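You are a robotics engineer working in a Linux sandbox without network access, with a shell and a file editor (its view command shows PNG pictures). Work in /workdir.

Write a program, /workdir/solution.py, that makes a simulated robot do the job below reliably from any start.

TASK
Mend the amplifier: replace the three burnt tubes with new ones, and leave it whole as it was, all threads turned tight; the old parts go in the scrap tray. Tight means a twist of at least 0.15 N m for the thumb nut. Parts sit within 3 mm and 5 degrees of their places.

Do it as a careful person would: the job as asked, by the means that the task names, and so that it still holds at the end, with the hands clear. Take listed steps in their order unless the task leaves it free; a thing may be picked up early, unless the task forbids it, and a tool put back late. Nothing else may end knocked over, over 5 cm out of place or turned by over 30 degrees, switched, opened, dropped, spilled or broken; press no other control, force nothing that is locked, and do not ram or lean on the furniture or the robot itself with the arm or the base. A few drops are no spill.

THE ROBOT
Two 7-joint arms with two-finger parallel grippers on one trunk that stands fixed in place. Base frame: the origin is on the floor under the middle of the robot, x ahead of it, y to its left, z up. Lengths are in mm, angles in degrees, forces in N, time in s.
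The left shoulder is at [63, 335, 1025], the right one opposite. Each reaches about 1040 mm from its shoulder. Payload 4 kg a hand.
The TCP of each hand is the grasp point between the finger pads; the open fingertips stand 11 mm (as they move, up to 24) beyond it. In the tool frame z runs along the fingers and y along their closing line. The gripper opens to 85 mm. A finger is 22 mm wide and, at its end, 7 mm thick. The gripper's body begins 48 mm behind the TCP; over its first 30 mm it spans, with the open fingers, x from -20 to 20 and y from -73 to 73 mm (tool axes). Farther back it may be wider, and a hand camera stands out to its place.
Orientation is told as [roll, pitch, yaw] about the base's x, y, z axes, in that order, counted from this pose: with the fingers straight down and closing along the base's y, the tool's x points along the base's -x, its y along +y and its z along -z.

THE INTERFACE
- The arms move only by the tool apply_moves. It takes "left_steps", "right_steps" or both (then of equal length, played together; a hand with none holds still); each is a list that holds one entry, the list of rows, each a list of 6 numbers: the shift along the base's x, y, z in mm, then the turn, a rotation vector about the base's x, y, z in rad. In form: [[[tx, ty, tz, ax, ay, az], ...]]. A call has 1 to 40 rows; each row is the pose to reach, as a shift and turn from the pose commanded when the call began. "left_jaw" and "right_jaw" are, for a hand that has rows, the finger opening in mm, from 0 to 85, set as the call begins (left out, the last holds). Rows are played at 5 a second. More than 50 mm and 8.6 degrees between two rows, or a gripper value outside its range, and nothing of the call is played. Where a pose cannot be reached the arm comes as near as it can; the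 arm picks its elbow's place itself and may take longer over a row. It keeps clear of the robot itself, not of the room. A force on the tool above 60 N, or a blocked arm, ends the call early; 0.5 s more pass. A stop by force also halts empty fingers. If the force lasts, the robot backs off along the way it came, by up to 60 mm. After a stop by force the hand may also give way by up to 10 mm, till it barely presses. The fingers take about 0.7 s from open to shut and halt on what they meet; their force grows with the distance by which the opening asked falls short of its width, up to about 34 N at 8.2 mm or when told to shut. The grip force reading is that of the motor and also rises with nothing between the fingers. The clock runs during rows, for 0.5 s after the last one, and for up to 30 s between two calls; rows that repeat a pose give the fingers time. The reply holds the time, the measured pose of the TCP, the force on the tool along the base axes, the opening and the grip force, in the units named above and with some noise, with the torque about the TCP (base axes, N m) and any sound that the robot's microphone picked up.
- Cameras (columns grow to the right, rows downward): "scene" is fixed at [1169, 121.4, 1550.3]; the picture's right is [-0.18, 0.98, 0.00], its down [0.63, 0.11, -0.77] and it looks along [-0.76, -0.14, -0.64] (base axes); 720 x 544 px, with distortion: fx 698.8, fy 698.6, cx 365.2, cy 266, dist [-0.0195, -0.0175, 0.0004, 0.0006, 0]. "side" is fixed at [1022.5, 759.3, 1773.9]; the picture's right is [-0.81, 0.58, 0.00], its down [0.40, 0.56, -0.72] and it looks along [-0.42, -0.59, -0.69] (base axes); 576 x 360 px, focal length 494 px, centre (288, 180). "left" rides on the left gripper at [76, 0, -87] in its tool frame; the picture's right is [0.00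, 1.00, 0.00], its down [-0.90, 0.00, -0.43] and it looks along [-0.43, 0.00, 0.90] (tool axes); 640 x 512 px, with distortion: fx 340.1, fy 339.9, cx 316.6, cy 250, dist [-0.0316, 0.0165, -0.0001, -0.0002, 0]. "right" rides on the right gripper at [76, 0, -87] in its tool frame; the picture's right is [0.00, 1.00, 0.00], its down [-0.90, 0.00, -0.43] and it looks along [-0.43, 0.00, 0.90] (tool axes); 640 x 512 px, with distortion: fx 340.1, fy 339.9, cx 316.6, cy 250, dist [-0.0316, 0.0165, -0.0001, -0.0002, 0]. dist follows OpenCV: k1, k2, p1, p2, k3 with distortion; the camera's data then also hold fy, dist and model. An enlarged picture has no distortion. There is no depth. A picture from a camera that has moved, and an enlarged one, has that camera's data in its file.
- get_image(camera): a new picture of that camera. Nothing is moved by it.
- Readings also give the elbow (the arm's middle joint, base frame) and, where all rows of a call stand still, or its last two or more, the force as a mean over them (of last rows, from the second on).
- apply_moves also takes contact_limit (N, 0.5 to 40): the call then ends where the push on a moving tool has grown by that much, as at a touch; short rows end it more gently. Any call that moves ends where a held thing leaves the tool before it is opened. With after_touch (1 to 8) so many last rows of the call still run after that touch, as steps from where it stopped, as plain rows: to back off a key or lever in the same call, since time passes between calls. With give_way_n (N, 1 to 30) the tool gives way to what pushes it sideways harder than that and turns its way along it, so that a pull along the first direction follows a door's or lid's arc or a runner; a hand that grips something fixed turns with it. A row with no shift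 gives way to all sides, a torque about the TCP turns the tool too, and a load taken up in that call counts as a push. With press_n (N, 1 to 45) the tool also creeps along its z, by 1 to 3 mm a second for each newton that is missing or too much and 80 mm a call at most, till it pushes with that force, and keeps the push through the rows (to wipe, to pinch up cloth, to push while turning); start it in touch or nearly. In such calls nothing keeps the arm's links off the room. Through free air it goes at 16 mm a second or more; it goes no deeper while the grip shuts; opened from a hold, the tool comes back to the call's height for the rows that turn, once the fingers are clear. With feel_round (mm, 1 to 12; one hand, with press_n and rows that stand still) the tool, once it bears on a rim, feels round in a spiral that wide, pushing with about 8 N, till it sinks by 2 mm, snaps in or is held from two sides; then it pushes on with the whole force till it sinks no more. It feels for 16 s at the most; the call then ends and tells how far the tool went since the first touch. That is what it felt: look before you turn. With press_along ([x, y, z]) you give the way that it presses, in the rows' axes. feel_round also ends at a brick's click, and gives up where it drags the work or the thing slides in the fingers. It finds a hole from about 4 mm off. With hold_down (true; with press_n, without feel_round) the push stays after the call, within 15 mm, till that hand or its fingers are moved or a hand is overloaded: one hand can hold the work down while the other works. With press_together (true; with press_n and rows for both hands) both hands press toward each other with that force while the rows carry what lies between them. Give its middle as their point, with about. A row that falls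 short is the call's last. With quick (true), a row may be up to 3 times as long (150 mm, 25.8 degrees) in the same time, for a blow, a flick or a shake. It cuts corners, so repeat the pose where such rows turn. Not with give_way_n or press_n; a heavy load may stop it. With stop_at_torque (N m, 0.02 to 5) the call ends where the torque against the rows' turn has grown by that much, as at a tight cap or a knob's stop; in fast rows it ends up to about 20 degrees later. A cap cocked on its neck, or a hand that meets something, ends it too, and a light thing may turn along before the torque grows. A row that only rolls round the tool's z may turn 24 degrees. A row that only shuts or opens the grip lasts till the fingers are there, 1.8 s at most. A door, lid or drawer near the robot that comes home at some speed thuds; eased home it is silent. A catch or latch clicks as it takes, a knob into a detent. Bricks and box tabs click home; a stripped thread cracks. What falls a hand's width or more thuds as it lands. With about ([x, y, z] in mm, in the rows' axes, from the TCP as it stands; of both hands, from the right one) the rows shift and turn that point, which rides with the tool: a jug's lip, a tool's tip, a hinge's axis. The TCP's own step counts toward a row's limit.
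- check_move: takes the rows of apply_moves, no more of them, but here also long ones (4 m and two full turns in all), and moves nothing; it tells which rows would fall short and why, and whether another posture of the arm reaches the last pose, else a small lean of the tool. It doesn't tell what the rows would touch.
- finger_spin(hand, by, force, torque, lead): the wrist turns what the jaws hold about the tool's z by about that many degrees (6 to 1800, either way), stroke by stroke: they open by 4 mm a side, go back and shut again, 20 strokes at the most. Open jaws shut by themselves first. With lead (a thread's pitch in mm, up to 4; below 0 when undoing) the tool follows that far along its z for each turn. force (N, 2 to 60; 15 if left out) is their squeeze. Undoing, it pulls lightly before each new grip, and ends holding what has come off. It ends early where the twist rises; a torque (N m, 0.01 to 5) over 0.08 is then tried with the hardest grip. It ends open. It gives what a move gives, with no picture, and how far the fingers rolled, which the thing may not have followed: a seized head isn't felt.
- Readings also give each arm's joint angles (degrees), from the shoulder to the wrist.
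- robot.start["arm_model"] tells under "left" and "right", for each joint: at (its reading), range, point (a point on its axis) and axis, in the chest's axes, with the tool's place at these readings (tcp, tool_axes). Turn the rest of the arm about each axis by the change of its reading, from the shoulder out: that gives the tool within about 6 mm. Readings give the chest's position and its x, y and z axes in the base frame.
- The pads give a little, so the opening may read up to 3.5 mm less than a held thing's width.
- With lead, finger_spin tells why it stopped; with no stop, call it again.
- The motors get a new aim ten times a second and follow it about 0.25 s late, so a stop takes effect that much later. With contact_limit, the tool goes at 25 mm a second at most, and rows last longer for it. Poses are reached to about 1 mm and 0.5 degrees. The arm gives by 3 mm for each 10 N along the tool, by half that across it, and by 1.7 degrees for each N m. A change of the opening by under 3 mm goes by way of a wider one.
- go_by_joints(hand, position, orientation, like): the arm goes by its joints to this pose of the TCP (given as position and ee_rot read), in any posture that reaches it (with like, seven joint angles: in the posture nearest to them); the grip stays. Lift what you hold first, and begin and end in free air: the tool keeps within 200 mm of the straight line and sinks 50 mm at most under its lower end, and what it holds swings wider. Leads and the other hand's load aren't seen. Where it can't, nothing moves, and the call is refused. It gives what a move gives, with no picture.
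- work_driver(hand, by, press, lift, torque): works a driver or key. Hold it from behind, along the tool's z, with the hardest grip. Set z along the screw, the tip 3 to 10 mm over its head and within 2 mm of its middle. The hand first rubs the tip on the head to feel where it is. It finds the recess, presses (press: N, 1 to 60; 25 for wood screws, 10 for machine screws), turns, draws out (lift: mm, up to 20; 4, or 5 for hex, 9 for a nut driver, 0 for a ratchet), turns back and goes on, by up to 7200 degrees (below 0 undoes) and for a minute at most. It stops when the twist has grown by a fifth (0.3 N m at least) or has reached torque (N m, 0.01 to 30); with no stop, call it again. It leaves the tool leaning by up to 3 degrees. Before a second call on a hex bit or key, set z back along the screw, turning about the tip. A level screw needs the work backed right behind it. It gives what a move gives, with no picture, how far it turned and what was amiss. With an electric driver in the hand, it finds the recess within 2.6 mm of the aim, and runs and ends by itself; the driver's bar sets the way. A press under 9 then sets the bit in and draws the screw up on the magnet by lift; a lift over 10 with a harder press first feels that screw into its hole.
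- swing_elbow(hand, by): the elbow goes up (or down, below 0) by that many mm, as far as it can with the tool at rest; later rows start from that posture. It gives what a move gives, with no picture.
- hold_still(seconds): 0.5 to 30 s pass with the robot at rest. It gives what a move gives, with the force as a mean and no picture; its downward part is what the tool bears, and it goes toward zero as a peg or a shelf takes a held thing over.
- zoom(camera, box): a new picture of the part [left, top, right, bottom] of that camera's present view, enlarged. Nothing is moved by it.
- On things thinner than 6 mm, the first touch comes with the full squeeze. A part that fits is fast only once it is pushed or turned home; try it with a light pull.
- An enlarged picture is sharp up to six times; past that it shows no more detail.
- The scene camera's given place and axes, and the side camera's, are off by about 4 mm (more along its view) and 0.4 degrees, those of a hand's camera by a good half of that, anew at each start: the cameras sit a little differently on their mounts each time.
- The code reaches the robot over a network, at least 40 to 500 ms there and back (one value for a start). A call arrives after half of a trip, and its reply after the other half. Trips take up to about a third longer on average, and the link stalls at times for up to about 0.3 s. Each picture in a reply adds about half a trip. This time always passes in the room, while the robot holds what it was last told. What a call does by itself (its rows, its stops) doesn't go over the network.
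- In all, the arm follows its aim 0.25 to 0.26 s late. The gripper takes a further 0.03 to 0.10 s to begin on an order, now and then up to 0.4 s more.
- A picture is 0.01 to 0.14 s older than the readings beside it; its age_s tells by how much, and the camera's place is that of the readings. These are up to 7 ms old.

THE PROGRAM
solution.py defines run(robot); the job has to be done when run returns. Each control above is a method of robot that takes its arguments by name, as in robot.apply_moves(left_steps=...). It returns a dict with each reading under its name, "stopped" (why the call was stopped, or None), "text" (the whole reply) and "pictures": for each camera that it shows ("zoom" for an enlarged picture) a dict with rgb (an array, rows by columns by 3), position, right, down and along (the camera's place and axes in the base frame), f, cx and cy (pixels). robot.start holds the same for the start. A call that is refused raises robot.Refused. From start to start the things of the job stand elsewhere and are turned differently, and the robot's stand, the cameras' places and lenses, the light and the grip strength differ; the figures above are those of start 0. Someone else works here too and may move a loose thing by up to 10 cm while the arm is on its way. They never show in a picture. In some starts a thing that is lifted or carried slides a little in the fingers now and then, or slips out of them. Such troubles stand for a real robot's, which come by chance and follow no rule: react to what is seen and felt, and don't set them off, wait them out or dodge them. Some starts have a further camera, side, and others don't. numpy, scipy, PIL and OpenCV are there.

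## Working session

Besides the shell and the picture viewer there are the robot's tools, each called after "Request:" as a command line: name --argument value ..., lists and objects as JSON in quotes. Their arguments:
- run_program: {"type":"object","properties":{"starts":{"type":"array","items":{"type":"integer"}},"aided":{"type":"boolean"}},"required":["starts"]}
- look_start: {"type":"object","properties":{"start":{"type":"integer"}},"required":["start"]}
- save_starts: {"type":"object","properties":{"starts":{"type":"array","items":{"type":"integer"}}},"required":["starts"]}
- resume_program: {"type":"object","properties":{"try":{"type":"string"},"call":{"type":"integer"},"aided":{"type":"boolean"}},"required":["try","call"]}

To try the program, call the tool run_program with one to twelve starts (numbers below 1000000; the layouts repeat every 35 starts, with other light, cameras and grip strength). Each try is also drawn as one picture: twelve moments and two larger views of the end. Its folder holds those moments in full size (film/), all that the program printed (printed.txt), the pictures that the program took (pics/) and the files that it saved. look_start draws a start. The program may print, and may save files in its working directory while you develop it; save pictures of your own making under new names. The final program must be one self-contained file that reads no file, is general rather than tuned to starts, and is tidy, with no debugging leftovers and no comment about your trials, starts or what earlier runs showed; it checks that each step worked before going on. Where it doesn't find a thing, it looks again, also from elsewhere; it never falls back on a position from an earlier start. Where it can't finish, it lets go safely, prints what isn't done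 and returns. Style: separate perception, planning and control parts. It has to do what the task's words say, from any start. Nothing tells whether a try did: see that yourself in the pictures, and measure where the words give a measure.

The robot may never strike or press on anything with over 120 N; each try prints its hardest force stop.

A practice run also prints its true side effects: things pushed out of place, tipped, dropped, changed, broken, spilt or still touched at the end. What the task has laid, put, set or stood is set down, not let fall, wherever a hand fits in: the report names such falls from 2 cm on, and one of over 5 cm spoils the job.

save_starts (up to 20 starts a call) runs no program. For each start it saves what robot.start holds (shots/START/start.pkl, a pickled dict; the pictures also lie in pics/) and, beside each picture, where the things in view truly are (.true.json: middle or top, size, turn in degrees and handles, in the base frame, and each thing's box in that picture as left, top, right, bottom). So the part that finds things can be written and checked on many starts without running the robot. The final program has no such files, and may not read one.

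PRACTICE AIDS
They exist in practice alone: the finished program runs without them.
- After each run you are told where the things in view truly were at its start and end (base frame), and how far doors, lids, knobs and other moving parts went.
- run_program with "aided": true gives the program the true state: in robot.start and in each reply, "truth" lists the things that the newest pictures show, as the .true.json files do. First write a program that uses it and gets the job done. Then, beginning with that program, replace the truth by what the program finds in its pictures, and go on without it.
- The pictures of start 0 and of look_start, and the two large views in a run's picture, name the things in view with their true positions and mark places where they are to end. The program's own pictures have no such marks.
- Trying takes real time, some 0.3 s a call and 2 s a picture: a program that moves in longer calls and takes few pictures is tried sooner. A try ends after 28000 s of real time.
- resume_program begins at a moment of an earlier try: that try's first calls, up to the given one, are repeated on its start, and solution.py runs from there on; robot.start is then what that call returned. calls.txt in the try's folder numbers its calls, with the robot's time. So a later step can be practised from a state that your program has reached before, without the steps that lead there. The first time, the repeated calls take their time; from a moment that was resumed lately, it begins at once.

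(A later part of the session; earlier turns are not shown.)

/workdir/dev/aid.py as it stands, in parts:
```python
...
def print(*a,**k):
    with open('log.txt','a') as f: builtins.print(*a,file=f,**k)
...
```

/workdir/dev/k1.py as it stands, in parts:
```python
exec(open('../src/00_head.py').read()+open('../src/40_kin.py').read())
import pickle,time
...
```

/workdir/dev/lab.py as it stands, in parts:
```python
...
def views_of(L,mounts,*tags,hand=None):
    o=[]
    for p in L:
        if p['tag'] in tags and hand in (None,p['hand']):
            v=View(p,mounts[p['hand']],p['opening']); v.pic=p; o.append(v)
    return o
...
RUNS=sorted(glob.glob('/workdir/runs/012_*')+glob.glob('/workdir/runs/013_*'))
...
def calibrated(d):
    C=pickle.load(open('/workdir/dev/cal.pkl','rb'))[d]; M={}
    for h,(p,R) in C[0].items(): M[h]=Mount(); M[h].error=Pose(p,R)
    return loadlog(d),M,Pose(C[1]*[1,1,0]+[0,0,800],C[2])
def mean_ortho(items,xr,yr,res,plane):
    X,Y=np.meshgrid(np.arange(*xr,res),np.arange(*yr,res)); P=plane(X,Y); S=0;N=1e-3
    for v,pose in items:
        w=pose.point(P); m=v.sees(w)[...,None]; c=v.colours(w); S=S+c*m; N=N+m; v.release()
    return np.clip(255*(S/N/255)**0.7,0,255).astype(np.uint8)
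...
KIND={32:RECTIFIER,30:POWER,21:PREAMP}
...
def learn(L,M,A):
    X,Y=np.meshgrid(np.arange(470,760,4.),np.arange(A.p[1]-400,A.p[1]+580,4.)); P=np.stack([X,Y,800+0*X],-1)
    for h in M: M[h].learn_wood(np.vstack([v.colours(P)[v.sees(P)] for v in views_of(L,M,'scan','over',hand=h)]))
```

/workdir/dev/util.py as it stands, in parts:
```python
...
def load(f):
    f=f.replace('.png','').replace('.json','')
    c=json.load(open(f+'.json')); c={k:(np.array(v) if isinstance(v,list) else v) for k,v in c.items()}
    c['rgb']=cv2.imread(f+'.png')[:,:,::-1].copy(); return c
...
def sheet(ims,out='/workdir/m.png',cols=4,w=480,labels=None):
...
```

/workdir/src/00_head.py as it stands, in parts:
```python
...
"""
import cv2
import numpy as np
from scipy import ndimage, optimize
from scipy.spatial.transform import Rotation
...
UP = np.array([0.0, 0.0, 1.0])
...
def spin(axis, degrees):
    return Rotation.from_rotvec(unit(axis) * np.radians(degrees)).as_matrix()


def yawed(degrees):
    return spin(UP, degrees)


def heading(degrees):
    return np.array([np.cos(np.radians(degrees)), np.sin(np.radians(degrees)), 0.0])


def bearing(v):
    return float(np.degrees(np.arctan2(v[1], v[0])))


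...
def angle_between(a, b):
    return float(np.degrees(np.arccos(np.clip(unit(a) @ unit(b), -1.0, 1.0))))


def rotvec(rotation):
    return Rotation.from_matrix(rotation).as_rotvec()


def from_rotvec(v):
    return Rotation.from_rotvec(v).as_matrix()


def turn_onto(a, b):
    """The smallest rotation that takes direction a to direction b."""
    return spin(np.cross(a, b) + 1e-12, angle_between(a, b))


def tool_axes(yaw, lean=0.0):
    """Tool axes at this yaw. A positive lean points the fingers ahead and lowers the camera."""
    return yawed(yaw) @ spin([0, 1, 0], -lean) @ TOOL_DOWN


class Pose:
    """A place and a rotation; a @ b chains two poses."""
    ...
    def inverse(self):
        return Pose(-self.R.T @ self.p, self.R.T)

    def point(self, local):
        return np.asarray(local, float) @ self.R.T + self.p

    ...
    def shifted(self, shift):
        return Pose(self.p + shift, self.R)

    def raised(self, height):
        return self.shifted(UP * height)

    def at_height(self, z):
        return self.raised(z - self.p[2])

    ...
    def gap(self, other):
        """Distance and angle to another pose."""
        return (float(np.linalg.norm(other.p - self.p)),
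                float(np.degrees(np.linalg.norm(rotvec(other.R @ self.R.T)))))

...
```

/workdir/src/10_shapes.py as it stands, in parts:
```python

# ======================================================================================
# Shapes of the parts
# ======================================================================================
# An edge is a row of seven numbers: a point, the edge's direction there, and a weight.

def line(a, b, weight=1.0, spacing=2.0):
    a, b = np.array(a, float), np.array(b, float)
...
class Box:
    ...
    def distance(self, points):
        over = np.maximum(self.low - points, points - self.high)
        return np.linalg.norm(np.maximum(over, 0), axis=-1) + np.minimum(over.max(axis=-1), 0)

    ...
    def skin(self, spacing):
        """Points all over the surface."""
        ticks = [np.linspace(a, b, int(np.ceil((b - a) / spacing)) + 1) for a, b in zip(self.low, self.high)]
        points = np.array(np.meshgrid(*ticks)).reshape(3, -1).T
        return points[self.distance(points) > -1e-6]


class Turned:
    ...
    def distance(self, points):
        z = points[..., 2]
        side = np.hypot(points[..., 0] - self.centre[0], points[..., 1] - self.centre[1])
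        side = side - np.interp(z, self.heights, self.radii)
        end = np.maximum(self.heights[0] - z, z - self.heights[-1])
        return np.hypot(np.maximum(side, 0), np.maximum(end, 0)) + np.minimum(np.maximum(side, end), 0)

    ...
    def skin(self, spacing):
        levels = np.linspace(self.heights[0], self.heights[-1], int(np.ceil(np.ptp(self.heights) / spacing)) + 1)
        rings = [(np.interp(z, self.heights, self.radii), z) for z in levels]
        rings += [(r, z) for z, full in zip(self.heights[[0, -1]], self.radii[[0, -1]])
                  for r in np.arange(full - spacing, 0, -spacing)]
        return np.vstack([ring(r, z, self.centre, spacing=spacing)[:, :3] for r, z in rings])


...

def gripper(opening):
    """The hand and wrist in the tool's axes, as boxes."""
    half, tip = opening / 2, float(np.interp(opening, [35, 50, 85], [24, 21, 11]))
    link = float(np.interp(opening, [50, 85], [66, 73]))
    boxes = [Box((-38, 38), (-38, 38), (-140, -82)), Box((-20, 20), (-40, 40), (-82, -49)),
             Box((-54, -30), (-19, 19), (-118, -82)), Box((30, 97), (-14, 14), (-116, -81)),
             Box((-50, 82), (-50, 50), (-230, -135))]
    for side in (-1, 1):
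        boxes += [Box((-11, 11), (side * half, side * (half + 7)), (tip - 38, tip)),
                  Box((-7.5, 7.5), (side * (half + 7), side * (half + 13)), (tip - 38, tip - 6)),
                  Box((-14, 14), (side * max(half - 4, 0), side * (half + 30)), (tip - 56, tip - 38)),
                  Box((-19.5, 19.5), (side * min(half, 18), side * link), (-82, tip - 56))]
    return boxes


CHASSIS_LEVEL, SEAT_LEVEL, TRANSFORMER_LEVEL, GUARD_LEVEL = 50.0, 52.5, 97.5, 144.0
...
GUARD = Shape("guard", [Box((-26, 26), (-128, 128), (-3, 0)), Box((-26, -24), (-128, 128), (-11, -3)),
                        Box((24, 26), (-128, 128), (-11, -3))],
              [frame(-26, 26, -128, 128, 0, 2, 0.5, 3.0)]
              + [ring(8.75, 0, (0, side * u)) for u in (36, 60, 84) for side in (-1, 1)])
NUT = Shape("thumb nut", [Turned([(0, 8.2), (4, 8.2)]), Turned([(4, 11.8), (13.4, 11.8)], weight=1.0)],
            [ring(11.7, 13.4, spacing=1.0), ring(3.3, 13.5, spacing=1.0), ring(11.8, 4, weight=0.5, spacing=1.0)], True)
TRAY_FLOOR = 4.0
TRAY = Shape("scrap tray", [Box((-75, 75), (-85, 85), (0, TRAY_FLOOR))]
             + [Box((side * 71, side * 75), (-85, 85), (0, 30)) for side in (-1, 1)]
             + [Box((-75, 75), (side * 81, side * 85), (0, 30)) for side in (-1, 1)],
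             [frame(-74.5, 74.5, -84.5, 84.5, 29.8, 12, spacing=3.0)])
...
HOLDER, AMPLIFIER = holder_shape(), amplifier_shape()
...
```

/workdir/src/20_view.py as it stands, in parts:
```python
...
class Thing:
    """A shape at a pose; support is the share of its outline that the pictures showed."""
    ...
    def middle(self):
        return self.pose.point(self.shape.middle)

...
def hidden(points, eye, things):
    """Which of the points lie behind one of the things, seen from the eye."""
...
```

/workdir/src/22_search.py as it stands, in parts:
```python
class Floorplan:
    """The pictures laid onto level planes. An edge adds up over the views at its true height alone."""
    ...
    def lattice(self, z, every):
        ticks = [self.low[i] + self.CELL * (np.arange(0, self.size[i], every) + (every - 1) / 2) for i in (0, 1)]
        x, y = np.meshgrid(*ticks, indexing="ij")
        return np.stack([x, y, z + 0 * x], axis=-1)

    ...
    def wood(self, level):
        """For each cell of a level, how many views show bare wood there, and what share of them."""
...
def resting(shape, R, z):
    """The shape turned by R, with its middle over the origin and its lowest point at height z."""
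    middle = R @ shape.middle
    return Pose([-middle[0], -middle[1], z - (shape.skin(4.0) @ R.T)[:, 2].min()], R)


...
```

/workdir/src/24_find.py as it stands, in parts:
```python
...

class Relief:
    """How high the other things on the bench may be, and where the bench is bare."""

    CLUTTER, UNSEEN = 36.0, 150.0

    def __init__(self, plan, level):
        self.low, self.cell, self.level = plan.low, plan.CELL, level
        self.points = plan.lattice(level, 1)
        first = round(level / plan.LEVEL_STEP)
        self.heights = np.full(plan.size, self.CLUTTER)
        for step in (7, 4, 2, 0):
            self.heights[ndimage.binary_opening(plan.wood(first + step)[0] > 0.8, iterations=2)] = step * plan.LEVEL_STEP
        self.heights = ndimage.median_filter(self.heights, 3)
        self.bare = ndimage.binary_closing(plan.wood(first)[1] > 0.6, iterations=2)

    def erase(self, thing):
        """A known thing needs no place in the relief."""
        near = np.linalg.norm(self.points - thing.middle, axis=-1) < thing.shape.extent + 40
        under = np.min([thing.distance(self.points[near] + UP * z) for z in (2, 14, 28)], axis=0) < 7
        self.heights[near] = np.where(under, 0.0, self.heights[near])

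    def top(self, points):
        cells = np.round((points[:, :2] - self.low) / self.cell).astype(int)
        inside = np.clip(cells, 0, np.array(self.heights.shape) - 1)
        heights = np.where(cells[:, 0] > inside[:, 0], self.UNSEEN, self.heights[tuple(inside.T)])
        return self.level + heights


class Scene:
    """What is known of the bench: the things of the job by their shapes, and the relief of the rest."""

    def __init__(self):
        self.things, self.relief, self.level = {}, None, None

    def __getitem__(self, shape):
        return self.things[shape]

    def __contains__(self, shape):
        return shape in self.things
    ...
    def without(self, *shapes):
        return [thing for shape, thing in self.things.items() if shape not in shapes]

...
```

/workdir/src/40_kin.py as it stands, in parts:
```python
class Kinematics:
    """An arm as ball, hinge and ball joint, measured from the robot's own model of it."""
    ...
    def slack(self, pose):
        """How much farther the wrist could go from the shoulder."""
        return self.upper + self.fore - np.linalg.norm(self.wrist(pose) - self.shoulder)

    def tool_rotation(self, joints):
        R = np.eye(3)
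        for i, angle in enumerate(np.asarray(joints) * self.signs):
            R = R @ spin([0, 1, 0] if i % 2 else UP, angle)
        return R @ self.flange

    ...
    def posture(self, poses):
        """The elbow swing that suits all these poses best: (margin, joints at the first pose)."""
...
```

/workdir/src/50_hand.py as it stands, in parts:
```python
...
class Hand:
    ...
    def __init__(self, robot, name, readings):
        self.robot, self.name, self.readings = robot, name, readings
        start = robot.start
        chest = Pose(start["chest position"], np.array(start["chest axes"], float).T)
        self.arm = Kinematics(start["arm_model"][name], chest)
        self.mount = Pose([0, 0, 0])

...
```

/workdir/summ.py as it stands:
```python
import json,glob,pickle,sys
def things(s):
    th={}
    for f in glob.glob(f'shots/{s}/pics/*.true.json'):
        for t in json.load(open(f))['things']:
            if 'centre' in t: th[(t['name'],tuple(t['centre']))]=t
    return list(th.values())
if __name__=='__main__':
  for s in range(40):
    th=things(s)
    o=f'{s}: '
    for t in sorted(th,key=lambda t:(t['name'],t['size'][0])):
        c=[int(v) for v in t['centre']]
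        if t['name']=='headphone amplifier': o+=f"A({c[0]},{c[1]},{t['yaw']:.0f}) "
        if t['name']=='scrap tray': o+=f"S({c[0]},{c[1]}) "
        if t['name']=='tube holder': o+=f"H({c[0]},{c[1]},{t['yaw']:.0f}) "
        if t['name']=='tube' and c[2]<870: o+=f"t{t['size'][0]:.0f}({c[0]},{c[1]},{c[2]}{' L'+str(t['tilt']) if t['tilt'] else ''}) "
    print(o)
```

```bash
cd /workdir && python - <<'E'
import re
s=open('src/40_kin.py').read()
if 'Planning' not in s:
    s='''

# ======================================================================================
# Planning
# ======================================================================================
'''+s
    s+='''
    def within_reach(self, pose):
        """The pose, with the hand tipped toward the shoulder as far as is needed to reach it."""
        axis = np.cross(pose.axis, pose.p - self.shoulder)
        for tip in np.arange(0.0, 40.0, 2.0):
            tipped = Pose(pose.p, spin(axis, tip) @ pose.R)
            if self.slack(tipped) > 14.0:
                break
        return tipped

    def winding(self, start, goal, roll_now):
        """Waypoints on a straight line that turn the way round that the wrist's range allows."""
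        first, last = self.posture([start])[1], self.posture([goal])[1]
        first[6] += 360.0 * round((roll_now - first[6]) / 360.0)
        swing = turn_onto(start.axis, goal.axis)
        roll = np.degrees(rotvec(goal.R @ (swing @ start.R).T) @ goal.axis)
        turns = [self.tool_rotation(first + (last - first) * share) for share in np.linspace(0, 1, 9)]
        expected = sum(np.degrees(rotvec(b @ a.T) @ b[:, 2]) for a, b in zip(turns, turns[1:]))
        roll += 360.0 * round((expected - roll) / 360.0)
        count = int(max(abs(roll) / 25.0, start.gap(goal)[0] / 40.0, angle_between(start.axis, goal.axis) / 12.0)) + 1
        return [Pose(start.p + (goal.p - start.p) * s, from_rotvec(rotvec(swing) * s) @ start.R @ yawed(roll * s))
                for s in np.arange(count + 1) / count]
'''
    open('src/40_kin.py','w').write(s)
s=open('src/00_head.py').read()
s=s.replace('import cv2\n','import functools\nimport itertools\n\nimport cv2\n').replace('from scipy import ndimage, optimize','from scipy import ndimage')
open('src/00_head.py','w').write(s)
E
cat > src/42_plan.py <<'E'


class Hold:
    """A way to hold a thing: a point of it lies between the pads, so deep beyond the TCP."""

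    def __init__(self, point, yaw, lean, depth, cost):
        R = tool_axes(yaw, lean)
        self.grip, self.cost = Pose(np.array(point, float) - R[:, 2] * depth, R).inverse(), cost


def holds_of(shape):
    if shape is NUT:
        return [Hold([0, 0, 0], 0, 0, NUT_DEPTH, 0.0)]
    if shape is GUARD:
        return [Hold([0, along, -5.5], yaw, lean, 10, abs(along) / 12 + cost)
                for along in (0, -25, 25) for yaw in (-90, 90) for lean, cost in ((-15, 0), (0, 0.3), (15, 0.6), (-25, 1))]
    kind = shape.kind
    holds = [Hold([0, 0, kind.length - 14], 0, lean, 11, cost)
             for lean, cost in ((12, 0), (20, 0.3), (5, 0.6), (28, 0.9), (-4, 2), (-12, 3), (-20, 4), (-28, 5))]
    for lean, cost in ((45, 3), (55, 3.3), (36, 3.6), (65, 4), (-65, 5), (78, 4.5), (-78, 4.5), (90, 4.5), (-90, 4.5), (105, 5), (-105, 5)):
        below_axis = (kind.radius - 2.2 - 11 * abs(np.cos(np.radians(lean)))) / abs(np.sin(np.radians(lean)))
        holds.append(Hold([0, 0, kind.length - 11 - kind.radius], 0, lean, FINGER_TIP - below_axis, cost))
    return holds


NUT_DEPTH = 26.0


def width_of(shape):
    """How wide a thing is where it is held."""
    return 2 * shape.kind.radius if shape.kind else shape.high[0] - shape.low[0]


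def turns_of(shape, pose):
    """The turns about its own axis that leave a thing looking the same; a lying one gets a level turn."""
    if not shape.round:
        return [Pose([0, 0, 0]), Pose([0, 0, 0], yawed(180))]
    first = bearing(pose.R[2]) if abs(pose.axis[2]) < 0.98 else 0.0
    return [Pose([0, 0, 0], yawed(first + turn)) for turn in range(0, 360, 15)]


class Goal:
    """Where a thing may go: a pose in the axes of the thing that takes it up, or on the bench."""

    def __init__(self, base, pose, cost=0.0):
        self.base, self.pose, self.cost = base, pose, cost

    def world(self, scene):
        return scene[self.base].pose @ self.pose if self.base else self.pose


class Stance:
    """The hand at a thing: the tool's pose, how far the fingers open there, and the thing's goal or own pose."""

    def __init__(self, tool, jaw, goal, cost):
        self.tool, self.jaw, self.goal, self.cost = tool, jaw, goal, cost


@functools.lru_cache(maxsize=None)
def hand_cloud(opening, spacing):
    """Points on the hand, the room that each needs, and where each box's points begin."""
    boxes = gripper(opening) + [Box((-50, 50), (-50, 50), (-340, -230))]
    fingers = [box.high[2] > -30 for box in boxes]
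    skins = [box.skin(spacing * (1 if finger else 1.8 if box.high[2] > -130 else 3.5)) for box, finger in zip(boxes, fingers)]
    counts = [len(skin) for skin in skins]
    return np.vstack(skins), np.repeat(np.where(fingers, 1.2, 4.0), counts), np.cumsum([0] + counts[:-1])


def look_pose(target, distance, yaw, elevation):
    """The tool's pose for a look at the target, which then lies above the fingers in the picture."""
    R = tool_axes(yaw, 56.5 - elevation)
    sight = heading(yaw) * np.cos(np.radians(elevation)) - UP * np.sin(np.radians(elevation))
    return Pose(target - sight * distance - R @ CAMERA_ON_TOOL.p, R)


def eye_of(tool):
    return tool.point(CAMERA_ON_TOOL.p)


class Planner:
    """Chooses holds, places, routes and viewpoints that suit the arm and keep clear of the scene."""

    OVER_ALL_TUBES = 100.0

    def __init__(self, scene):
        self.scene = scene

    # ---- Room and comfort

    def tightness(self, tool, opening, things):
        """What it costs that the hand comes down to this pose close by these things; infinite where it would touch."""
        points, needs, starts = hand_cloud(round(opening), 4.5)
        points = tool.point(points)
        if (points[:, 2] - needs).min() < self.scene.level:
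            return np.inf
        room = np.full(len(points), 8.0)
        for thing, lift in itertools.product(things, (0, 30, 60, 90)):
            near = np.flatnonzero(np.linalg.norm(points + (UP * lift - thing.middle), axis=1) < thing.shape.extent + 12)
            room[near] = np.minimum(room[near], thing.distance(points[near] + UP * lift, 12.0) - needs[near])
            if room.min() < 0:
                return np.inf
        clutter = np.maximum(self.scene.relief.top(points) + needs - points[:, 2], 0) if self.scene.relief else [0]
        return np.sum((1 - np.minimum.reduceat(room, starts) / 8) ** 2) + 0.12 * np.mean(np.sort(clutter)[-12:])

    def stance(self, arm, shape, grip, goal, budget):
        """The hand at a thing that is at this goal; None where that costs more than the budget."""
        thing = Thing(shape, goal.world(self.scene))
        tool, width, others = thing.pose @ grip.inverse(), width_of(shape), self.scene.without(shape)
        comfort = arm.comfort([tool, arm.within_reach(tool.raised(40))])
        cost = goal.cost + self.slant_cost(tool) + 3 * max(0.0, 1 - comfort / 22) ** 2
        if comfort < 0 or cost > budget:
            return None
        cost += 0.5 * self.tightness(tool, width, others) + 3 * hidden(thing.skin(12.0), eye_of(tool.raised(30)), others).mean()
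        if cost > budget:
            return None
        tight, jaw = min((self.tightness(tool, jaw, others + [thing]), jaw) for jaw in (width + 18, width + 9))
        return Stance(tool, jaw, goal, cost + tight) if cost + tight < budget else None

    @staticmethod
    def slant_cost(tool):
        return (angle_between(tool.axis, -UP) / 55) ** 2

    def best_stance(self, arm, shape, grip, goals, budget=30.0):
        options = []
        for goal in goals:
            pose = goal.world(self.scene)
            for turn in turns_of(shape, pose):
                tool = pose @ turn @ grip.inverse()
                if tool.axis[2] < 0.1 and arm.slack(tool) > 8:
                    options.append((goal.cost + self.slant_cost(tool), Goal(goal.base, goal.pose @ turn, goal.cost)))
        best = None
        for least, goal in sorted(options, key=lambda option: option[0]):
            if least > budget:
                break
            stance = self.stance(arm, shape, grip, goal, budget)
            if stance:
                best, budget = stance, stance.cost - 0.15
        return best

    def transfer(self, arms, thing, goals, budget=30.0):
        """The best way to take a thing to one of the goals: (arm, hold, stance at the thing), or None.

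        arms maps each arm that may do it to the cost of using it.
        """
        best = None
        for hold, (arm, cost) in itertools.product(sorted(holds_of(thing.shape), key=lambda hold: hold.cost), arms.items()):
            left = budget - hold.cost - cost
            pick = self.best_stance(arm, thing.shape, hold.grip, [Goal(None, thing.pose)], left)
            place = pick and self.best_stance(arm, thing.shape, hold.grip, goals, left - pick.cost)
            if place:
                best, budget = (arm, hold, pick), hold.cost + cost + pick.cost + place.cost - 0.3
        return best

    # ---- Routes

    def clearance(self, tool, opening, load):
        """How far the hand and its load keep from all things, up to 15 mm."""
        points = hand_cloud(round(opening), 9.0)[0]
        points = tool.point(np.vstack([points, load.skin()]) if load else points)
        points = points[points[:, 2] < self.scene.level + 200]
        if not len(points):
            return 15.0
        return min([points[:, 2].min() - self.scene.level - self.OVER_ALL_TUBES + 15]
                   + [thing.distance(points).min() for thing in self.scene.things.values()])

    def route(self, arm, start, goal, roll_now, opening, load):
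        """Waypoints that go straight up, across at the lowest height that is clear, and straight down."""
        low, high = sorted((start.p[2], goal.p[2]))
        for z in np.arange(low if self.clearance(start, opening, load) > 14 else high, high + 260, 20.0):
            ends = [pose if pose.p[2] >= z else arm.within_reach(pose.at_height(z)) for pose in (start, goal)]
            across = [arm.within_reach(pose) for pose in arm.winding(*ends, roll_now)[1:-1]]
            if all(self.clearance(pose, opening, load) > 14 for pose in [ends[0], *across, ends[1]]):
                break
        return [ends[0], *across, ends[1], goal]

    def hover(self, arm, tool, thing, carried):
        """The lowest pose over a stance from which the camera has a clear view of the thing."""
        others, points = self.scene.without(thing.shape), thing.skin(12.0)
        lowest = (points if carried else tool.point([[0, 0, FINGER_TIP]]))[:, 2].min()
        first = max(32.0 if carried else 55.0, self.scene.level + self.OVER_ALL_TUBES - 20 * carried - lowest)
        poses = [arm.within_reach(tool.raised(first + more)) for more in (0, 20, 40, 60, 80)]
        shown = [(pose @ tool.inverse()).point(points) if carried else points for pose in poses]
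        hid = [hidden(seen, eye_of(pose), others).mean() + 0.02 * i for i, (pose, seen) in enumerate(zip(poses, shown))]
        return poses[int(np.argmin(hid))]

    # ---- Viewpoints

    def vantage(self, arm, target, distance, taken, others, yaws=range(0, 360, 30)):
        """A pose for a look at the target from another side than those taken, or None."""
        options = []
        for yaw, elevation, far in itertools.product(yaws, (50, 62, 75, 90, 105, 118), (1.0, 1.25)):
            pose = look_pose(target, distance * far, yaw, elevation)
            if arm.slack(pose) > 14 and eye_of(pose)[0] < REACH_AHEAD:
                apart = min([angle_between(eye_of(pose) - target, eye - target) for eye in taken] + [48.0])
                options.append((apart / 12 - abs(abs(elevation - 90) - 26) / 15 - 3 * far - self.slant_cost(pose), pose))
        around = target + 14 * np.vstack([np.eye(3), -np.eye(3)[:2]])
        best = (-np.inf, None)
        for merit, pose in sorted(options, key=lambda option: -option[0]):
            if merit < best[0] + 0.1:
                break
            comfort = arm.comfort([pose])
            if comfort > 3 and self.clearance(pose, 85, None) > 14:
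                merit -= max(0.0, 1 - comfort / 25) + 6 * hidden(around, eye_of(pose), others).mean()
                best = max(best, (merit, pose), key=lambda option: option[0])
        return best[1]

    # ---- Goals

    def room_for(self, thing, base=None):
        """How far a thing would be from all others but its base, up to 40 mm."""
        points = thing.skin()
        return min([40.0] + [other.distance(points, 40.0).min() for other in self.scene.without(thing.shape, base)])

    def tray_goals(self, shape):
        """A tube leans with its pins on the floor of the tray, so that it has hardly any way to tip."""
        goals = []
        for yaw, lane, back in itertools.product(range(0, 360, 90), (-46, -23, 0, 23, 46), (12, 36)):
            start = Pose([0, 0, TRAY_FLOOR], yawed(yaw)) @ Pose([-min(back + shape.kind.length - 70, 50), lane, 0])
            flat = start @ Pose([0, 0, shape.high[0]], spin([0, 1, 0], 90))
            room = self.room_for(Thing(shape, self.scene[TRAY].pose @ flat), TRAY)
            for tilt, cost in ((62, 0.0), (52, 0.6), (42, 2.0)):
                turned = spin([0, 1, 0], tilt)
                leaning = start @ Pose([0, 0, resting(shape, turned, 0).p[2]], turned)
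                goals.append(Goal(TRAY, leaning, cost + 0.02 * (46 - abs(lane)) + 8 * max(0.0, 1 - room / 16)))
        return sorted(goals, key=lambda goal: goal.cost)[:48]

    def bench_goals(self, shape, near, turns):
        """Bare places of the bench near a point, for a thing that rests in one of these turns."""
        goals = []
        for dx, dy, R in itertools.product(range(-160, 161, 40), range(-240, 241, 40), turns):
            thing = Thing(shape, resting(shape, R, self.scene.level).shifted([near[0] + dx, near[1] + dy, 0]))
            bare = self.scene.relief.bare_around(thing.skin(12.0))
            room = min(bare, self.room_for(thing)) if bare > 12 else 0.0
            if room > 12:
                goals.append(Goal(None, thing.pose, np.hypot(dx, dy) / 150 + 4 * (1 - room / 40) + abs(thing.middle[0] - HANDY_X) / 80))
        return sorted(goals, key=lambda goal: goal.cost)[:12]


REACH_AHEAD, HANDY_X = 840.0, 630.0


def seat(along):
    return Pose([0, along, SEAT_LEVEL])


GUARD_SEAT, NUT_SEAT = Pose([0, 0, GUARD_LEVEL]), Pose([0, 0, GUARD_LEVEL])
GUARD_RESTS = [Goal(AMPLIFIER, Pose([71.3, along, TRANSFORMER_LEVEL + 3]), abs(along) / 40) for along in (0, -20, 20, -35, 35)]
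NUT_RESTS = [Goal(AMPLIFIER, Pose([back, 0, CHASSIS_LEVEL + 0.2 * abs(tip)], spin([0, 1, 0], tip)), abs(tip) / 3)
             for back in (56, 64, 72) for tip in (0, -4)]
E
python - <<'E'
s=open('/workdir/src/10_shapes.py').read()
s=s.replace('''def gripper(opening):
    """The hand and wrist in the tool's axes, as boxes."""
    half, tip = opening / 2, float(np.interp(opening, [35, 50, 85], [24, 21, 11]))''','''FINGER_TIP = 24.0


def gripper(opening):
    """The hand and wrist in the tool's axes, as boxes."""
    half, tip = opening / 2, float(np.interp(opening, [35, 50, 85], [FINGER_TIP, 21, 11]))''')
open('/workdir/src/10_shapes.py','w').write(s)
import pickle
st=pickle.load(open('/workdir/shots/0/start.pkl','rb'))
print(st['arm_model']['left']['range'], st.keys())
import json
print(json.load(open('/workdir/shots/11/pics/000_scene.true.json'))['things'][:12])
E
```

```text
[[-175.0, 175.0], [-126.0, 126.0], [-175.0, 175.0], [2.0, 145.0], [-175.0, 175.0], [-117.0, 117.0], [-175.0, 175.0]] dict_keys(['stopped', 'text', 'time_s', 'left_position', 'left_ee_rot', 'left_ft_force', 'left_ft_torque', 'left_opening', 'left_grip_force', 'left_joint angles', 'left_elbow', 'right_position', 'right_ee_rot', 'right_ft_force', 'right_ft_torque', 'right_opening', 'right_grip_force', 'right_joint angles', 'right_elbow', 'chest position', 'chest axes', 'pictures', 'arm_model'])
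[{'name': 'headphone amplifier', 'centre': [634.0, -30.0, 880.0], 'size': [270.0, 154.0, 160.0], 'yaw': -89.0, 'tilt': 0, 'foot_top_z': [800.0, 960.0], 'box': [294, 198, 424, 355]}, {'name': 'tube guard', 'centre': [610.0, -30.0, 938.0], 'size': [256.0, 52.0, 11.0], 'yaw': -89.0, 'tilt': 0, 'foot_top_z': [933.0, 944.0], 'box': [298, 193, 387, 310]}, {'name': 'tube', 'centre': [594.0, 168.0, 822.0], 'size': [32.0, 32.0, 78.0], 'yaw': -133.0, 'tilt': 106, 'foot_top_z': [796.0, 849.0], 'box': [284, 201, 305, 236]}, {'name': 'tube', 'centre': [592.0, 207.0, 837.0], 'size': [30.0, 30.0, 74.0], 'yaw': -78.0, 'tilt': 0, 'foot_top_z': [800.0, 875.0], 'box': [280, 187, 296, 217]}, {'name': 'tube', 'centre': [722.0, 240.0, 826.0], 'size': [21.0, 21.0, 53.0], 'yaw': 41.0, 'tilt': 0, 'foot_top_z': [800.0, 853.0], 'box': [333, 166, 343, 186]}, {'name': 'tube', 'centre': [611.0, -112.0, 879.0], 'size': [21.0, 21.0, 53.0], 'yaw': -89.0, 'tilt': 0, 'foot_top_z': [852.0, 905.0], 'box': [355, 304, 367, 313]}, {'name': 'thumb nut', 'centre': [610.0, -30.0, 951.0], 'size': [24.0, 23.0, 14.0], 'yaw': -89.0, 'tilt': 0, 'foot_top_z': [944.0, 958.0], 'box': [333, 236, 347, 249]}, {'name': 'burnt tube', 'centre': [609.0, 52.0, 892.0], 'size': [32.0, 32.0, 78.0], 'yaw': -89.0, 'tilt': 0, 'foot_top_z': [853.0, 931.0], 'box': [315, 215, 331, 249]}, {'name': 'burnt tube', 'centre': [610.0, 6.0, 890.0], 'size': [30.0, 30.0, 74.0], 'yaw': -89.0, 'tilt': 0, 'foot_top_z': [853.0, 927.0], 'box': [325, 234, 335, 265]}, {'name': 'burnt tube', 'centre': [610.0, -70.0, 879.0], 'size': [21.0, 21.0, 53.0], 'yaw': -89.0, 'tilt': 0, 'foot_top_z': [852.0, 905.0]}, {'name': 'tamp scrap', 'top': [654.0, -321.0, 804.0], 'size': [164.0, 144.0], 'yaw': -95.0}, {'name': 'scrap tray', 'centre': [654.0, -321.0, 815.0], 'size':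 [170.0, 150.0, 30.0], 'yaw': -95.0, 'tilt': 0, 'foot_top_z': [800.0, 830.0], 'box': [380, 349, 504, 474]}]
```

```bash
cd /workdir && python - <<'E'
s=open('src/42_plan.py').read()
s=s.replace("        return [Pose([0, 0, 0]), Pose([0, 0, 0], yawed(180))]\n","        return [Pose([0, 0, 0])]\n")
open('src/42_plan.py','w').write(s)
s=open('src/24_find.py').read()
a=s.index('class Relief:'); b=s.index('class Scene:')
s=s[:a]+'''class Relief:
    """How high the other things on the bench may be, and where the bench is bare."""

    CLUTTER, UNSEEN = 36.0, 400.0

    def __init__(self, plan, level):
        self.low, self.cell, self.level = plan.low, plan.CELL, level
        self.points = plan.lattice(level, 1)
        first = round(level / plan.LEVEL_STEP)
        self.heights = np.full(plan.size, self.CLUTTER)
        for step in (7, 4, 2, 0):
            self.heights[ndimage.binary_opening(plan.wood(first + step)[0] > 0.8, iterations=2)] = step * plan.LEVEL_STEP
        self.heights = ndimage.median_filter(self.heights, 3)
        self.free = ndimage.distance_transform_edt(self.heights == 0) * self.cell

    def erase(self, thing):
        """A known thing needs no place in the relief."""
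        near = np.linalg.norm(self.points - thing.middle, axis=-1) < thing.shape.extent + 40
        under = np.min([thing.distance(self.points[near] + UP * z) for z in (2, 14, 28)], axis=0) < 7
        self.heights[near] = np.where(under, 0.0, self.heights[near])
        self.free = ndimage.distance_transform_edt(self.heights == 0) * self.cell

    def cells(self, points):
        cells = np.round((points[:, :2] - self.low) / self.cell).astype(int)
        inside = np.clip(cells, 0, np.array(self.heights.shape) - 1)
        return tuple(inside.T), cells - inside

    def top(self, points):
        cells, beyond = self.cells(points)
        return self.level + np.where(beyond[:, 0] > 0, self.UNSEEN, np.where(beyond[:, 0] < 0, 0.0, self.heights[cells]))

    def bare_around(self, points):
        """How far the bench is bare round all these points."""
        cells, beyond = self.cells(points)
        return 0.0 if beyond.any() else float(self.free[cells].min())


'''+s[b:]
open('src/24_find.py','w').write(s)
E
cat > dev/t1.py <<'E'
exec(open('/workdir/dev/lab.py').read())
ims=[];lab=[]
for d in RUNS[:8]:
    L,M,A=calibrated(d); learn(L,M,A)
    V=views_of(L,M,'scan','over'); amp=Thing(AMPLIFIER,A); others=[amp,Thing(GUARD,A@GUARD_SEAT)]
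    t0=time.time()
    plan=Floorplan(V,(400,A.p[1]-440),(900,A.p[1]+620),others); r=Relief(plan,800.)
    print(time.time()-t0)
    o=mean_ortho([(v,Pose([0,0,0])) for v in V],(A.p[1]-440,A.p[1]+620),(400,900),2,lambda X,Y:np.stack([Y,X,800+0*X],-1))
    h=cv2.applyColorMap((r.heights*7).astype(np.uint8),cv2.COLORMAP_VIRIDIS)[...,::-1]
    ims+=[o,h];lab+=[d[-8:],'']
sheet(ims,cols=4,w=480,labels=lab)
E
python dev/t1.py
```

```text
2.3286049365997314
2.7164833545684814
2.1370761394500732
2.0193209648132324
2.147361993789673
2.558993101119995
2.1784729957580566
2.341381311416626
```

View /workdir/m.png

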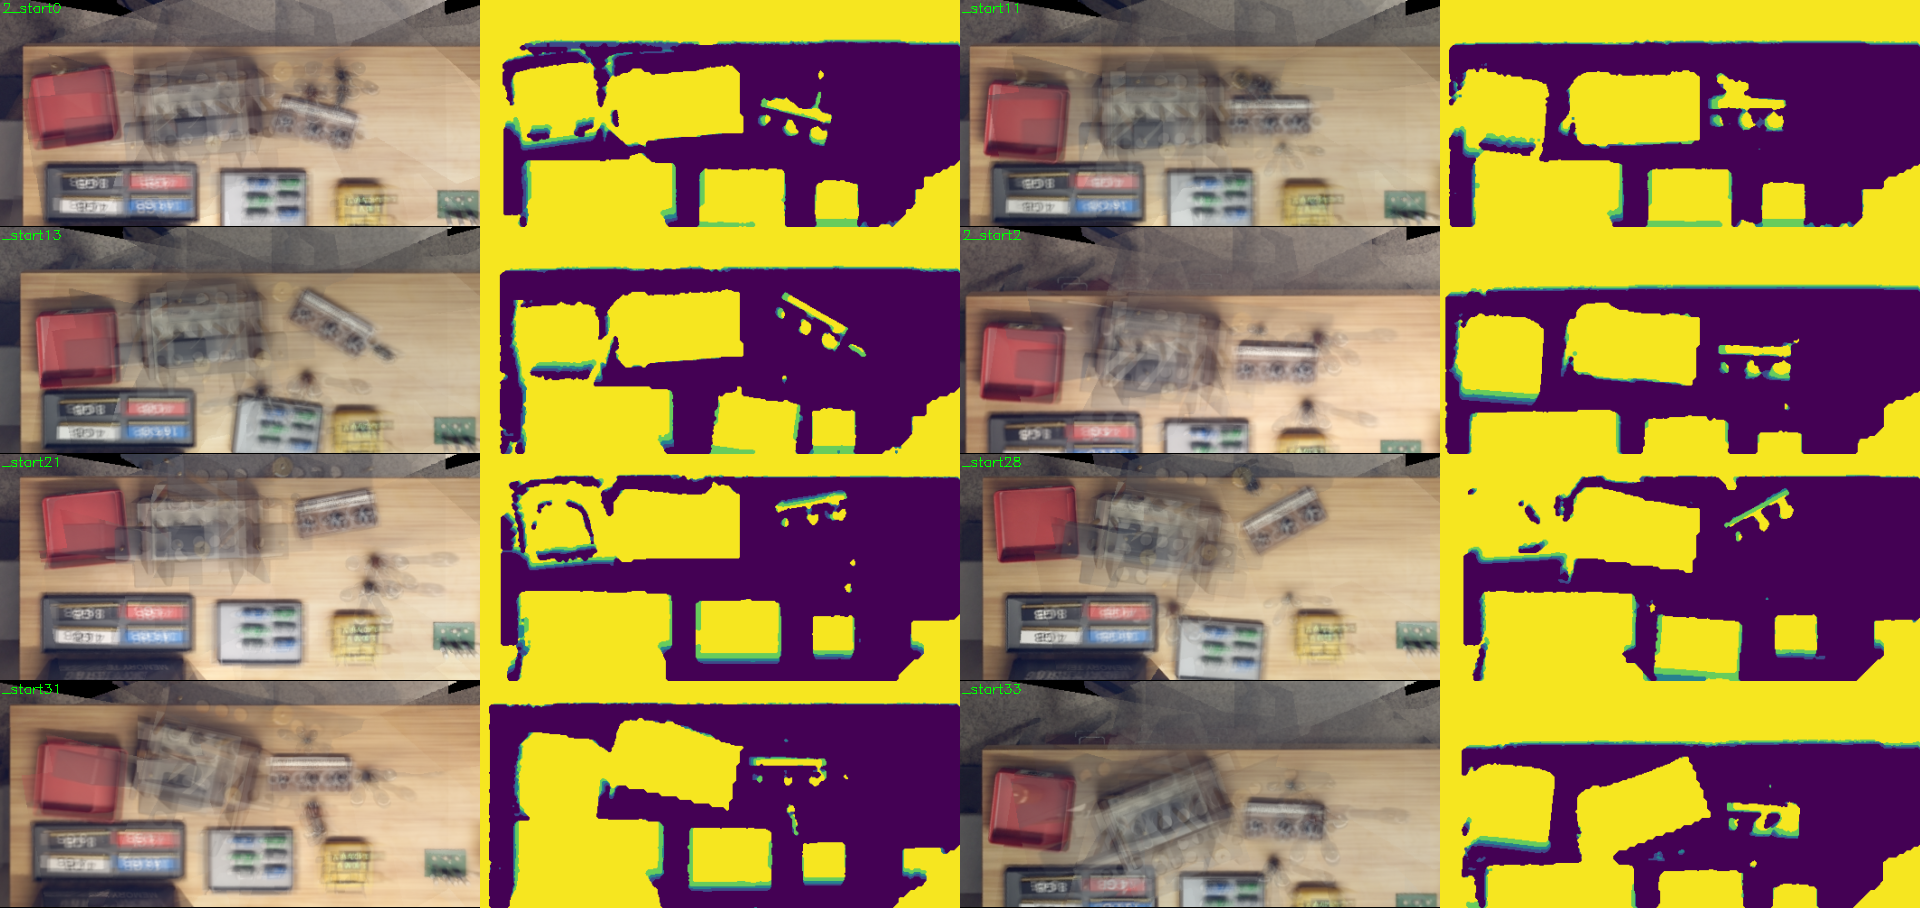

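```bash
cd /workdir && cat > dev/plantest.py <<'E'
exec(open('/workdir/dev/lab.py').read())
sys.path.insert(0,'/workdir')
from summ import things as tr
class Flat:
    def top(self,p): return 800+0*p[:,0]
    def bare_around(self,p): return 40. if p[:,0].min()>520 and p[:,0].max()<760 else 0.
def setup(s):
    st=pickle.load(open(f'/workdir/shots/{s}/start.pkl','rb')); T=tr(s)
    chest=Pose(st['chest position'],np.array(st['chest axes']).T)
    arms={h:Kinematics(st['arm_model'][h],chest) for h in ('right','left')}
    sc=Scene(); sc.level=800.; sc.relief=Flat()
    a=[t for t in T if t['name']=='headphone amplifier'][0]
    A=Pose(np.r_[a['centre'][:2],800],yawed(a['yaw']+90))@Pose([-23.5,0,0])
    sc.put(Thing(AMPLIFIER,A)); sc.put(Thing(GUARD,A@GUARD_SEAT)); sc.put(Thing(NUT,A@NUT_SEAT))
    for sh,u in ((SOUND_PREAMP.new,-82),(PREAMP.burnt,-40),(POWER.burnt,36),(RECTIFIER.burnt,82)): sc.put(Thing(sh,A@seat(u)))
    t=[t for t in T if t['name']=='scrap tray']
    sc.put(Thing(TRAY,Pose(np.r_[t[0]['centre'][:2],800],yawed(t[0]['yaw']+90)) if t else Pose([A.p[0]+20,A.p[1]-280,800])))
    t=[t for t in T if t['name']=='tube holder']
    if t: sc.put(Thing(HOLDER,Pose(np.r_[t[0]['centre'][:2],800],yawed(t[0]['yaw']+90))))
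    for t in T:
        if t['name']=='tube' and t['centre'][2]<870:
            sh=KIND[int(t['size'][0])].new
            R=np.eye(3) if t['tilt']<5 else yawed(float(sys.argv[2]) if len(sys.argv)>2 else 0)@spin([0,1,0],t['tilt'])
            sc.put(Thing(sh,Pose(np.array(t['centre'])-R@sh.middle,R)))
    return arms,sc
def desc(tool): return f"{angle_between(tool.axis,-UP):.0f}"
def do(pl,arms,shape,goals,quiet=False):
    t0=time.time(); sc=pl.scene
    r=pl.transfer({a:0 for a in arms.values()},sc[shape],goals)
    if not r: print(f' [{shape.name[:9]} NONE]',end=''); return False
    arm,hold,pick=r; place=pl.best_stance(arm,shape,hold.grip,goals)
    lean=angle_between(hold.grip.axis,[0,0,-1])
    print(f" [{shape.name[:3]}{shape.name.split()[1][:3] if ' ' in shape.name else ''} {'R' if arm is arms['right'] else 'L'} h{lean:.0f} {pick.cost:.1f}/{place.cost:.1f} {time.time()-t0:.0f}s]",end='')
    sc.put(Thing(shape,place.goal.world(sc))); return place
if __name__=='__main__':
  for s in eval(sys.argv[1]):
    arms,sc=setup(s); pl=Planner(sc); print(s,end=':')
    do(pl,arms,NUT,NUT_RESTS); do(pl,arms,GUARD,GUARD_RESTS)
    for k in KINDS:
        p=do(pl,arms,k.burnt,pl.tray_goals(k.burnt))
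        if p:
            q=sc[k.burnt].pose; sc.put(Thing(k.burnt,Pose([*q.p[:2],804+k.burnt.high[0]],yawed(bearing(q.axis))@spin([0,1,0],90))))
    for k,u in sorted(zip(KINDS,(82,36,-40)),key=lambda ku:sc[ku[0].new].tilt if ku[0].new in sc else 0):
        if k.new not in sc: continue
        for i in range(3):
            if do(pl,arms,k.new,[Goal(AMPLIFIER,seat(u))]): break
            m=sc[k.new].middle
            if do(pl,arms,k.new,pl.bench_goals(k.new,m,[np.eye(3)])): continue
            do(pl,arms,k.new,pl.bench_goals(k.new,m,[yawed(y)@spin([0,1,0],92) for y in (150,180,210)]))
    do(pl,arms,GUARD,[Goal(AMPLIFIER,GUARD_SEAT)]); do(pl,arms,NUT,[Goal(AMPLIFIER,NUT_SEAT)])
    print(flush=True)
E
(timeout 550 python dev/plantest.py "range(0,8)" > /tmp/a.txt 2>&1 &  timeout 550 python dev/plantest.py "[19,33,10,28,31,34,11]" > /tmp/b.txt 2>&1; wait); cat /tmp/a.txt /tmp/b.txt
```

```text
0: [thunut R h0 2.2/4.5 15s] [gua R h15 0.1/0.9 1s] [burrec R h12 0.3/1.2 10s] [burpow R h12 0.3/1.3 10s] [burpre R h12 0.4/2.3 15s] [newrec L h12 0.0/0.2 1s] [newpow L h12 0.0/0.2 3s] [newpre L h78 0.2/3.4 3s] [gua R h15 0.4/0.1 0s] [thunut R h0 4.5/2.2 5s]
1: [thunut R h0 2.0/3.1 16s] [gua R h15 0.1/0.6 1s] [burrec R h12 0.2/1.2 10s] [burpow R h12 0.3/1.3 10s] [burpre R h20 0.5/2.3 19s] [newrec L h12 0.0/0.2 1s] [newpow L h12 0.0/0.2 3s] [newpre L h12 0.0/0.3 3s] [gua R h15 0.1/0.1 0s] [thunut R h0 3.1/2.0 6s]
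2: [thunut R h0 3.3/5.6 11s] [gua R h15 0.1/0.9 1s] [burrec R h12 0.4/1.2 8s] [burpow L h12 0.2/1.4 9s] [burpre R h12 0.4/3.4 18s] [newrec L h12 0.0/0.2 1s] [newpow L h12 0.3/0.2 2s] [newpre R h20 0.2/0.3 3s] [gua R h15 0.4/0.1 0s] [thunut R h0 5.6/3.3 3s]
3: [thunut R h0 2.0/3.1 9s] [gua R h15 0.1/0.6 1s] [burrec R h12 0.2/1.2 12s] [burpow R h12 0.2/1.3 9s] [burpre R h20 0.5/2.0 15s] [newrec R h12 0.0/0.2 1s] [newpow L h12 0.0/0.5 2s] [newpre R h20 0.1/0.3 4s] [gua R h15 0.1/0.1 0s] [thunut R h0 3.1/2.0 4s]
4: [thunut R h0 2.0/3.1 12s] [gua R h15 0.1/0.6 1s] [burrec R h12 0.2/1.2 13s] [burpow R h12 0.3/1.3 10s] [burpre R h12 0.5/3.0 21s] [newrec L h12 0.0/0.2 1s] [newpow R h12 0.0/0.2 3s] [newpre L h12 0.1/1.7 3s] [gua R h15 0.1/0.1 0s] [thunut R h0 3.1/2.0 5s]
5: [thunut R h0 2.2/4.0 10s] [gua R h15 0.1/0.7 1s] [burrec R h12 0.3/1.3 12s] [burpow R h12 0.2/1.3 9s] [burpre R h20 0.5/2.7 12s] [newrec R h12 0.2/0.3 2s] [newpow L h12 0.0/0.5 1s] [newpre R h12 2.4/0.3 2s] [gua R h15 0.2/0.1 0s] [thunut R h0 4.0/2.2 4s]
6: [thunut R h0 2.0/3.1 10s] [gua R h15 0.1/0.6 1s] [burrec R h12 0.2/1.2 9s] [burpow R h12 0.3/1.3 11s] [burpre R h12 0.4/3.0 20s] [newrec R h12 0.0/0.2 1s] [newpow L h12 0.0/0.2 2s] [newpre L h65 0.3/2.8 4s] [gua R h15 0.1/0.1 0s] [thunut R h0 3.1/2.0 3s]
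7: [thunut R h0 2.0/3.1 9s] [gua R h15 0.1/0.6 1s] [burrec R h12 0.3/1.2 11s] [burpow R h12 0.4/1.3 10s] [burpre R h20 0.5/1.7 9s] [newrec L h12 0.0/0.5 2s] [newpow R h20 0.4/0.3 4s] [newpre R h12 0.0/0.3 2s] [gua R h15 0.1/0.1 0s] [thunut R h0 3.1/2.0 4s]
19: [thunut R h0 3.8/6.4 7s] [gua R h15 0.1/1.4 1s] [burrec R h12 0.7/1.2 9s] [burpow R h12 1.2/1.2 8s] [burpre R h12 0.4/3.5 19s] [newrec L h12 0.1/0.6 1s] [newpow L h12 0.0/0.2 2s] [newpre L h20 0.1/2.9 2s] [gua R h15 0.9/0.1 0s] [thunut R h0 5.0/3.8 3s]
33: [thunut R h0 3.8/7.1 4s] [gua L h15 0.3/2.3 1s] [burrec R h12 0.2/1.3 7s] [burpow R h12 0.2/1.3 6s] [burpre R h12 0.5/3.1 15s] [newrec L h12 0.0/0.8 3s] [newpow L h20 0.1/0.3 2s] [newpre R h20 1.7/0.3 3s] [gua L h15 1.4/0.3 0s] [thunut R h0 5.7/3.8 3s]
10: [thunut R h0 2.6/5.7 6s] [gua R h15 0.1/3.3 2s] [burrec R h12 0.2/1.2 5s] [burpow R h12 0.3/1.3 6s] [burpre R h12 0.5/3.2 16s] [newrec L h12 0.1/1.2 2s] [newpow R h12 0.0/0.2 1s] [newpre R h20 0.3/0.3 1s] [gua R h15 2.8/0.1 0s] [thunut R h0 5.7/2.6 3s]
28: [thunut R h0 2.0/3.1 9s] [gua R h15 0.1/0.6 1s] [burrec R h12 0.2/1.2 10s] [burpow R h12 0.3/1.3 10s] [burpre R h20 0.5/2.3 20s] [newrec R h12 0.1/0.2 1s] [newpre L h12 0.0/1.1 2s] [new power NONE] [new power NONE] [newpow L h105 0.0/2.0 2s] [newpow L h36 2.7/3.6 15s] [gua R h15 0.1/0.1 0s] [thunut R h0 3.1/2.0 4s]
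31: [thunut L h0 2.0/3.1 15s] [gua R h15 0.1/0.6 1s] [burrec L h12 0.2/1.1 9s] [burpow L h12 0.3/1.3 11s] [burpre R h45 2.2/1.0 52s] [newpow L h12 0.0/0.2 2s] [newpre L h12 0.0/0.3 2s] [new recti NONE] [new recti NONE] [newrec L h90 0.0/1.3 0s] [newrec L h45 1.2/2.7 5s] [gua R h15 0.1/0.1 0s] [thunut L h0 3.1/2.0 5s]
34: [thunut R h0 3.3/5.3 12s] [gua R h15 0.1/0.6 0s] [burrec L h12 0.2/1.1 6s] [burpow L h12 0.2/1.3 6s] [burpre L h12 0.5/3.5 26s] [newpre L h12 0.0/0.3 1s] [new recti NONE] [new recti NONE] [newrec L h90 0.2/1.8 1s] [newrec R h36 1.4/0.9 4s] [new power NONE] [new power NONE] [newpow L h105 0.1/1.5 1s] [newpow L h36 1.6/3.6 10s] [gua R h15 0.1/0.1 0s] [thunut R h0 5.3/3.3 4s]
11: [thunut R h0 2.1/4.9 12s] [gua R h15 0.1/0.7 1s] [burrec R h12 0.3/1.2 12s] [burpow R h12 0.3/1.3 7s] [burpre R h12 0.5/3.4 18s] [newpow L h12 0.0/0.2 1s] [newpre L h12 0.0/1.4 2s] [new recti NONE] [new recti NONE] [newrec L h105 0.0/0.5 1s] [newrec L h55 0.5/3.0 7s] [gua R h15 0.2/0.1 0s] [thunut R h0 4.9/2.1 4s]
```

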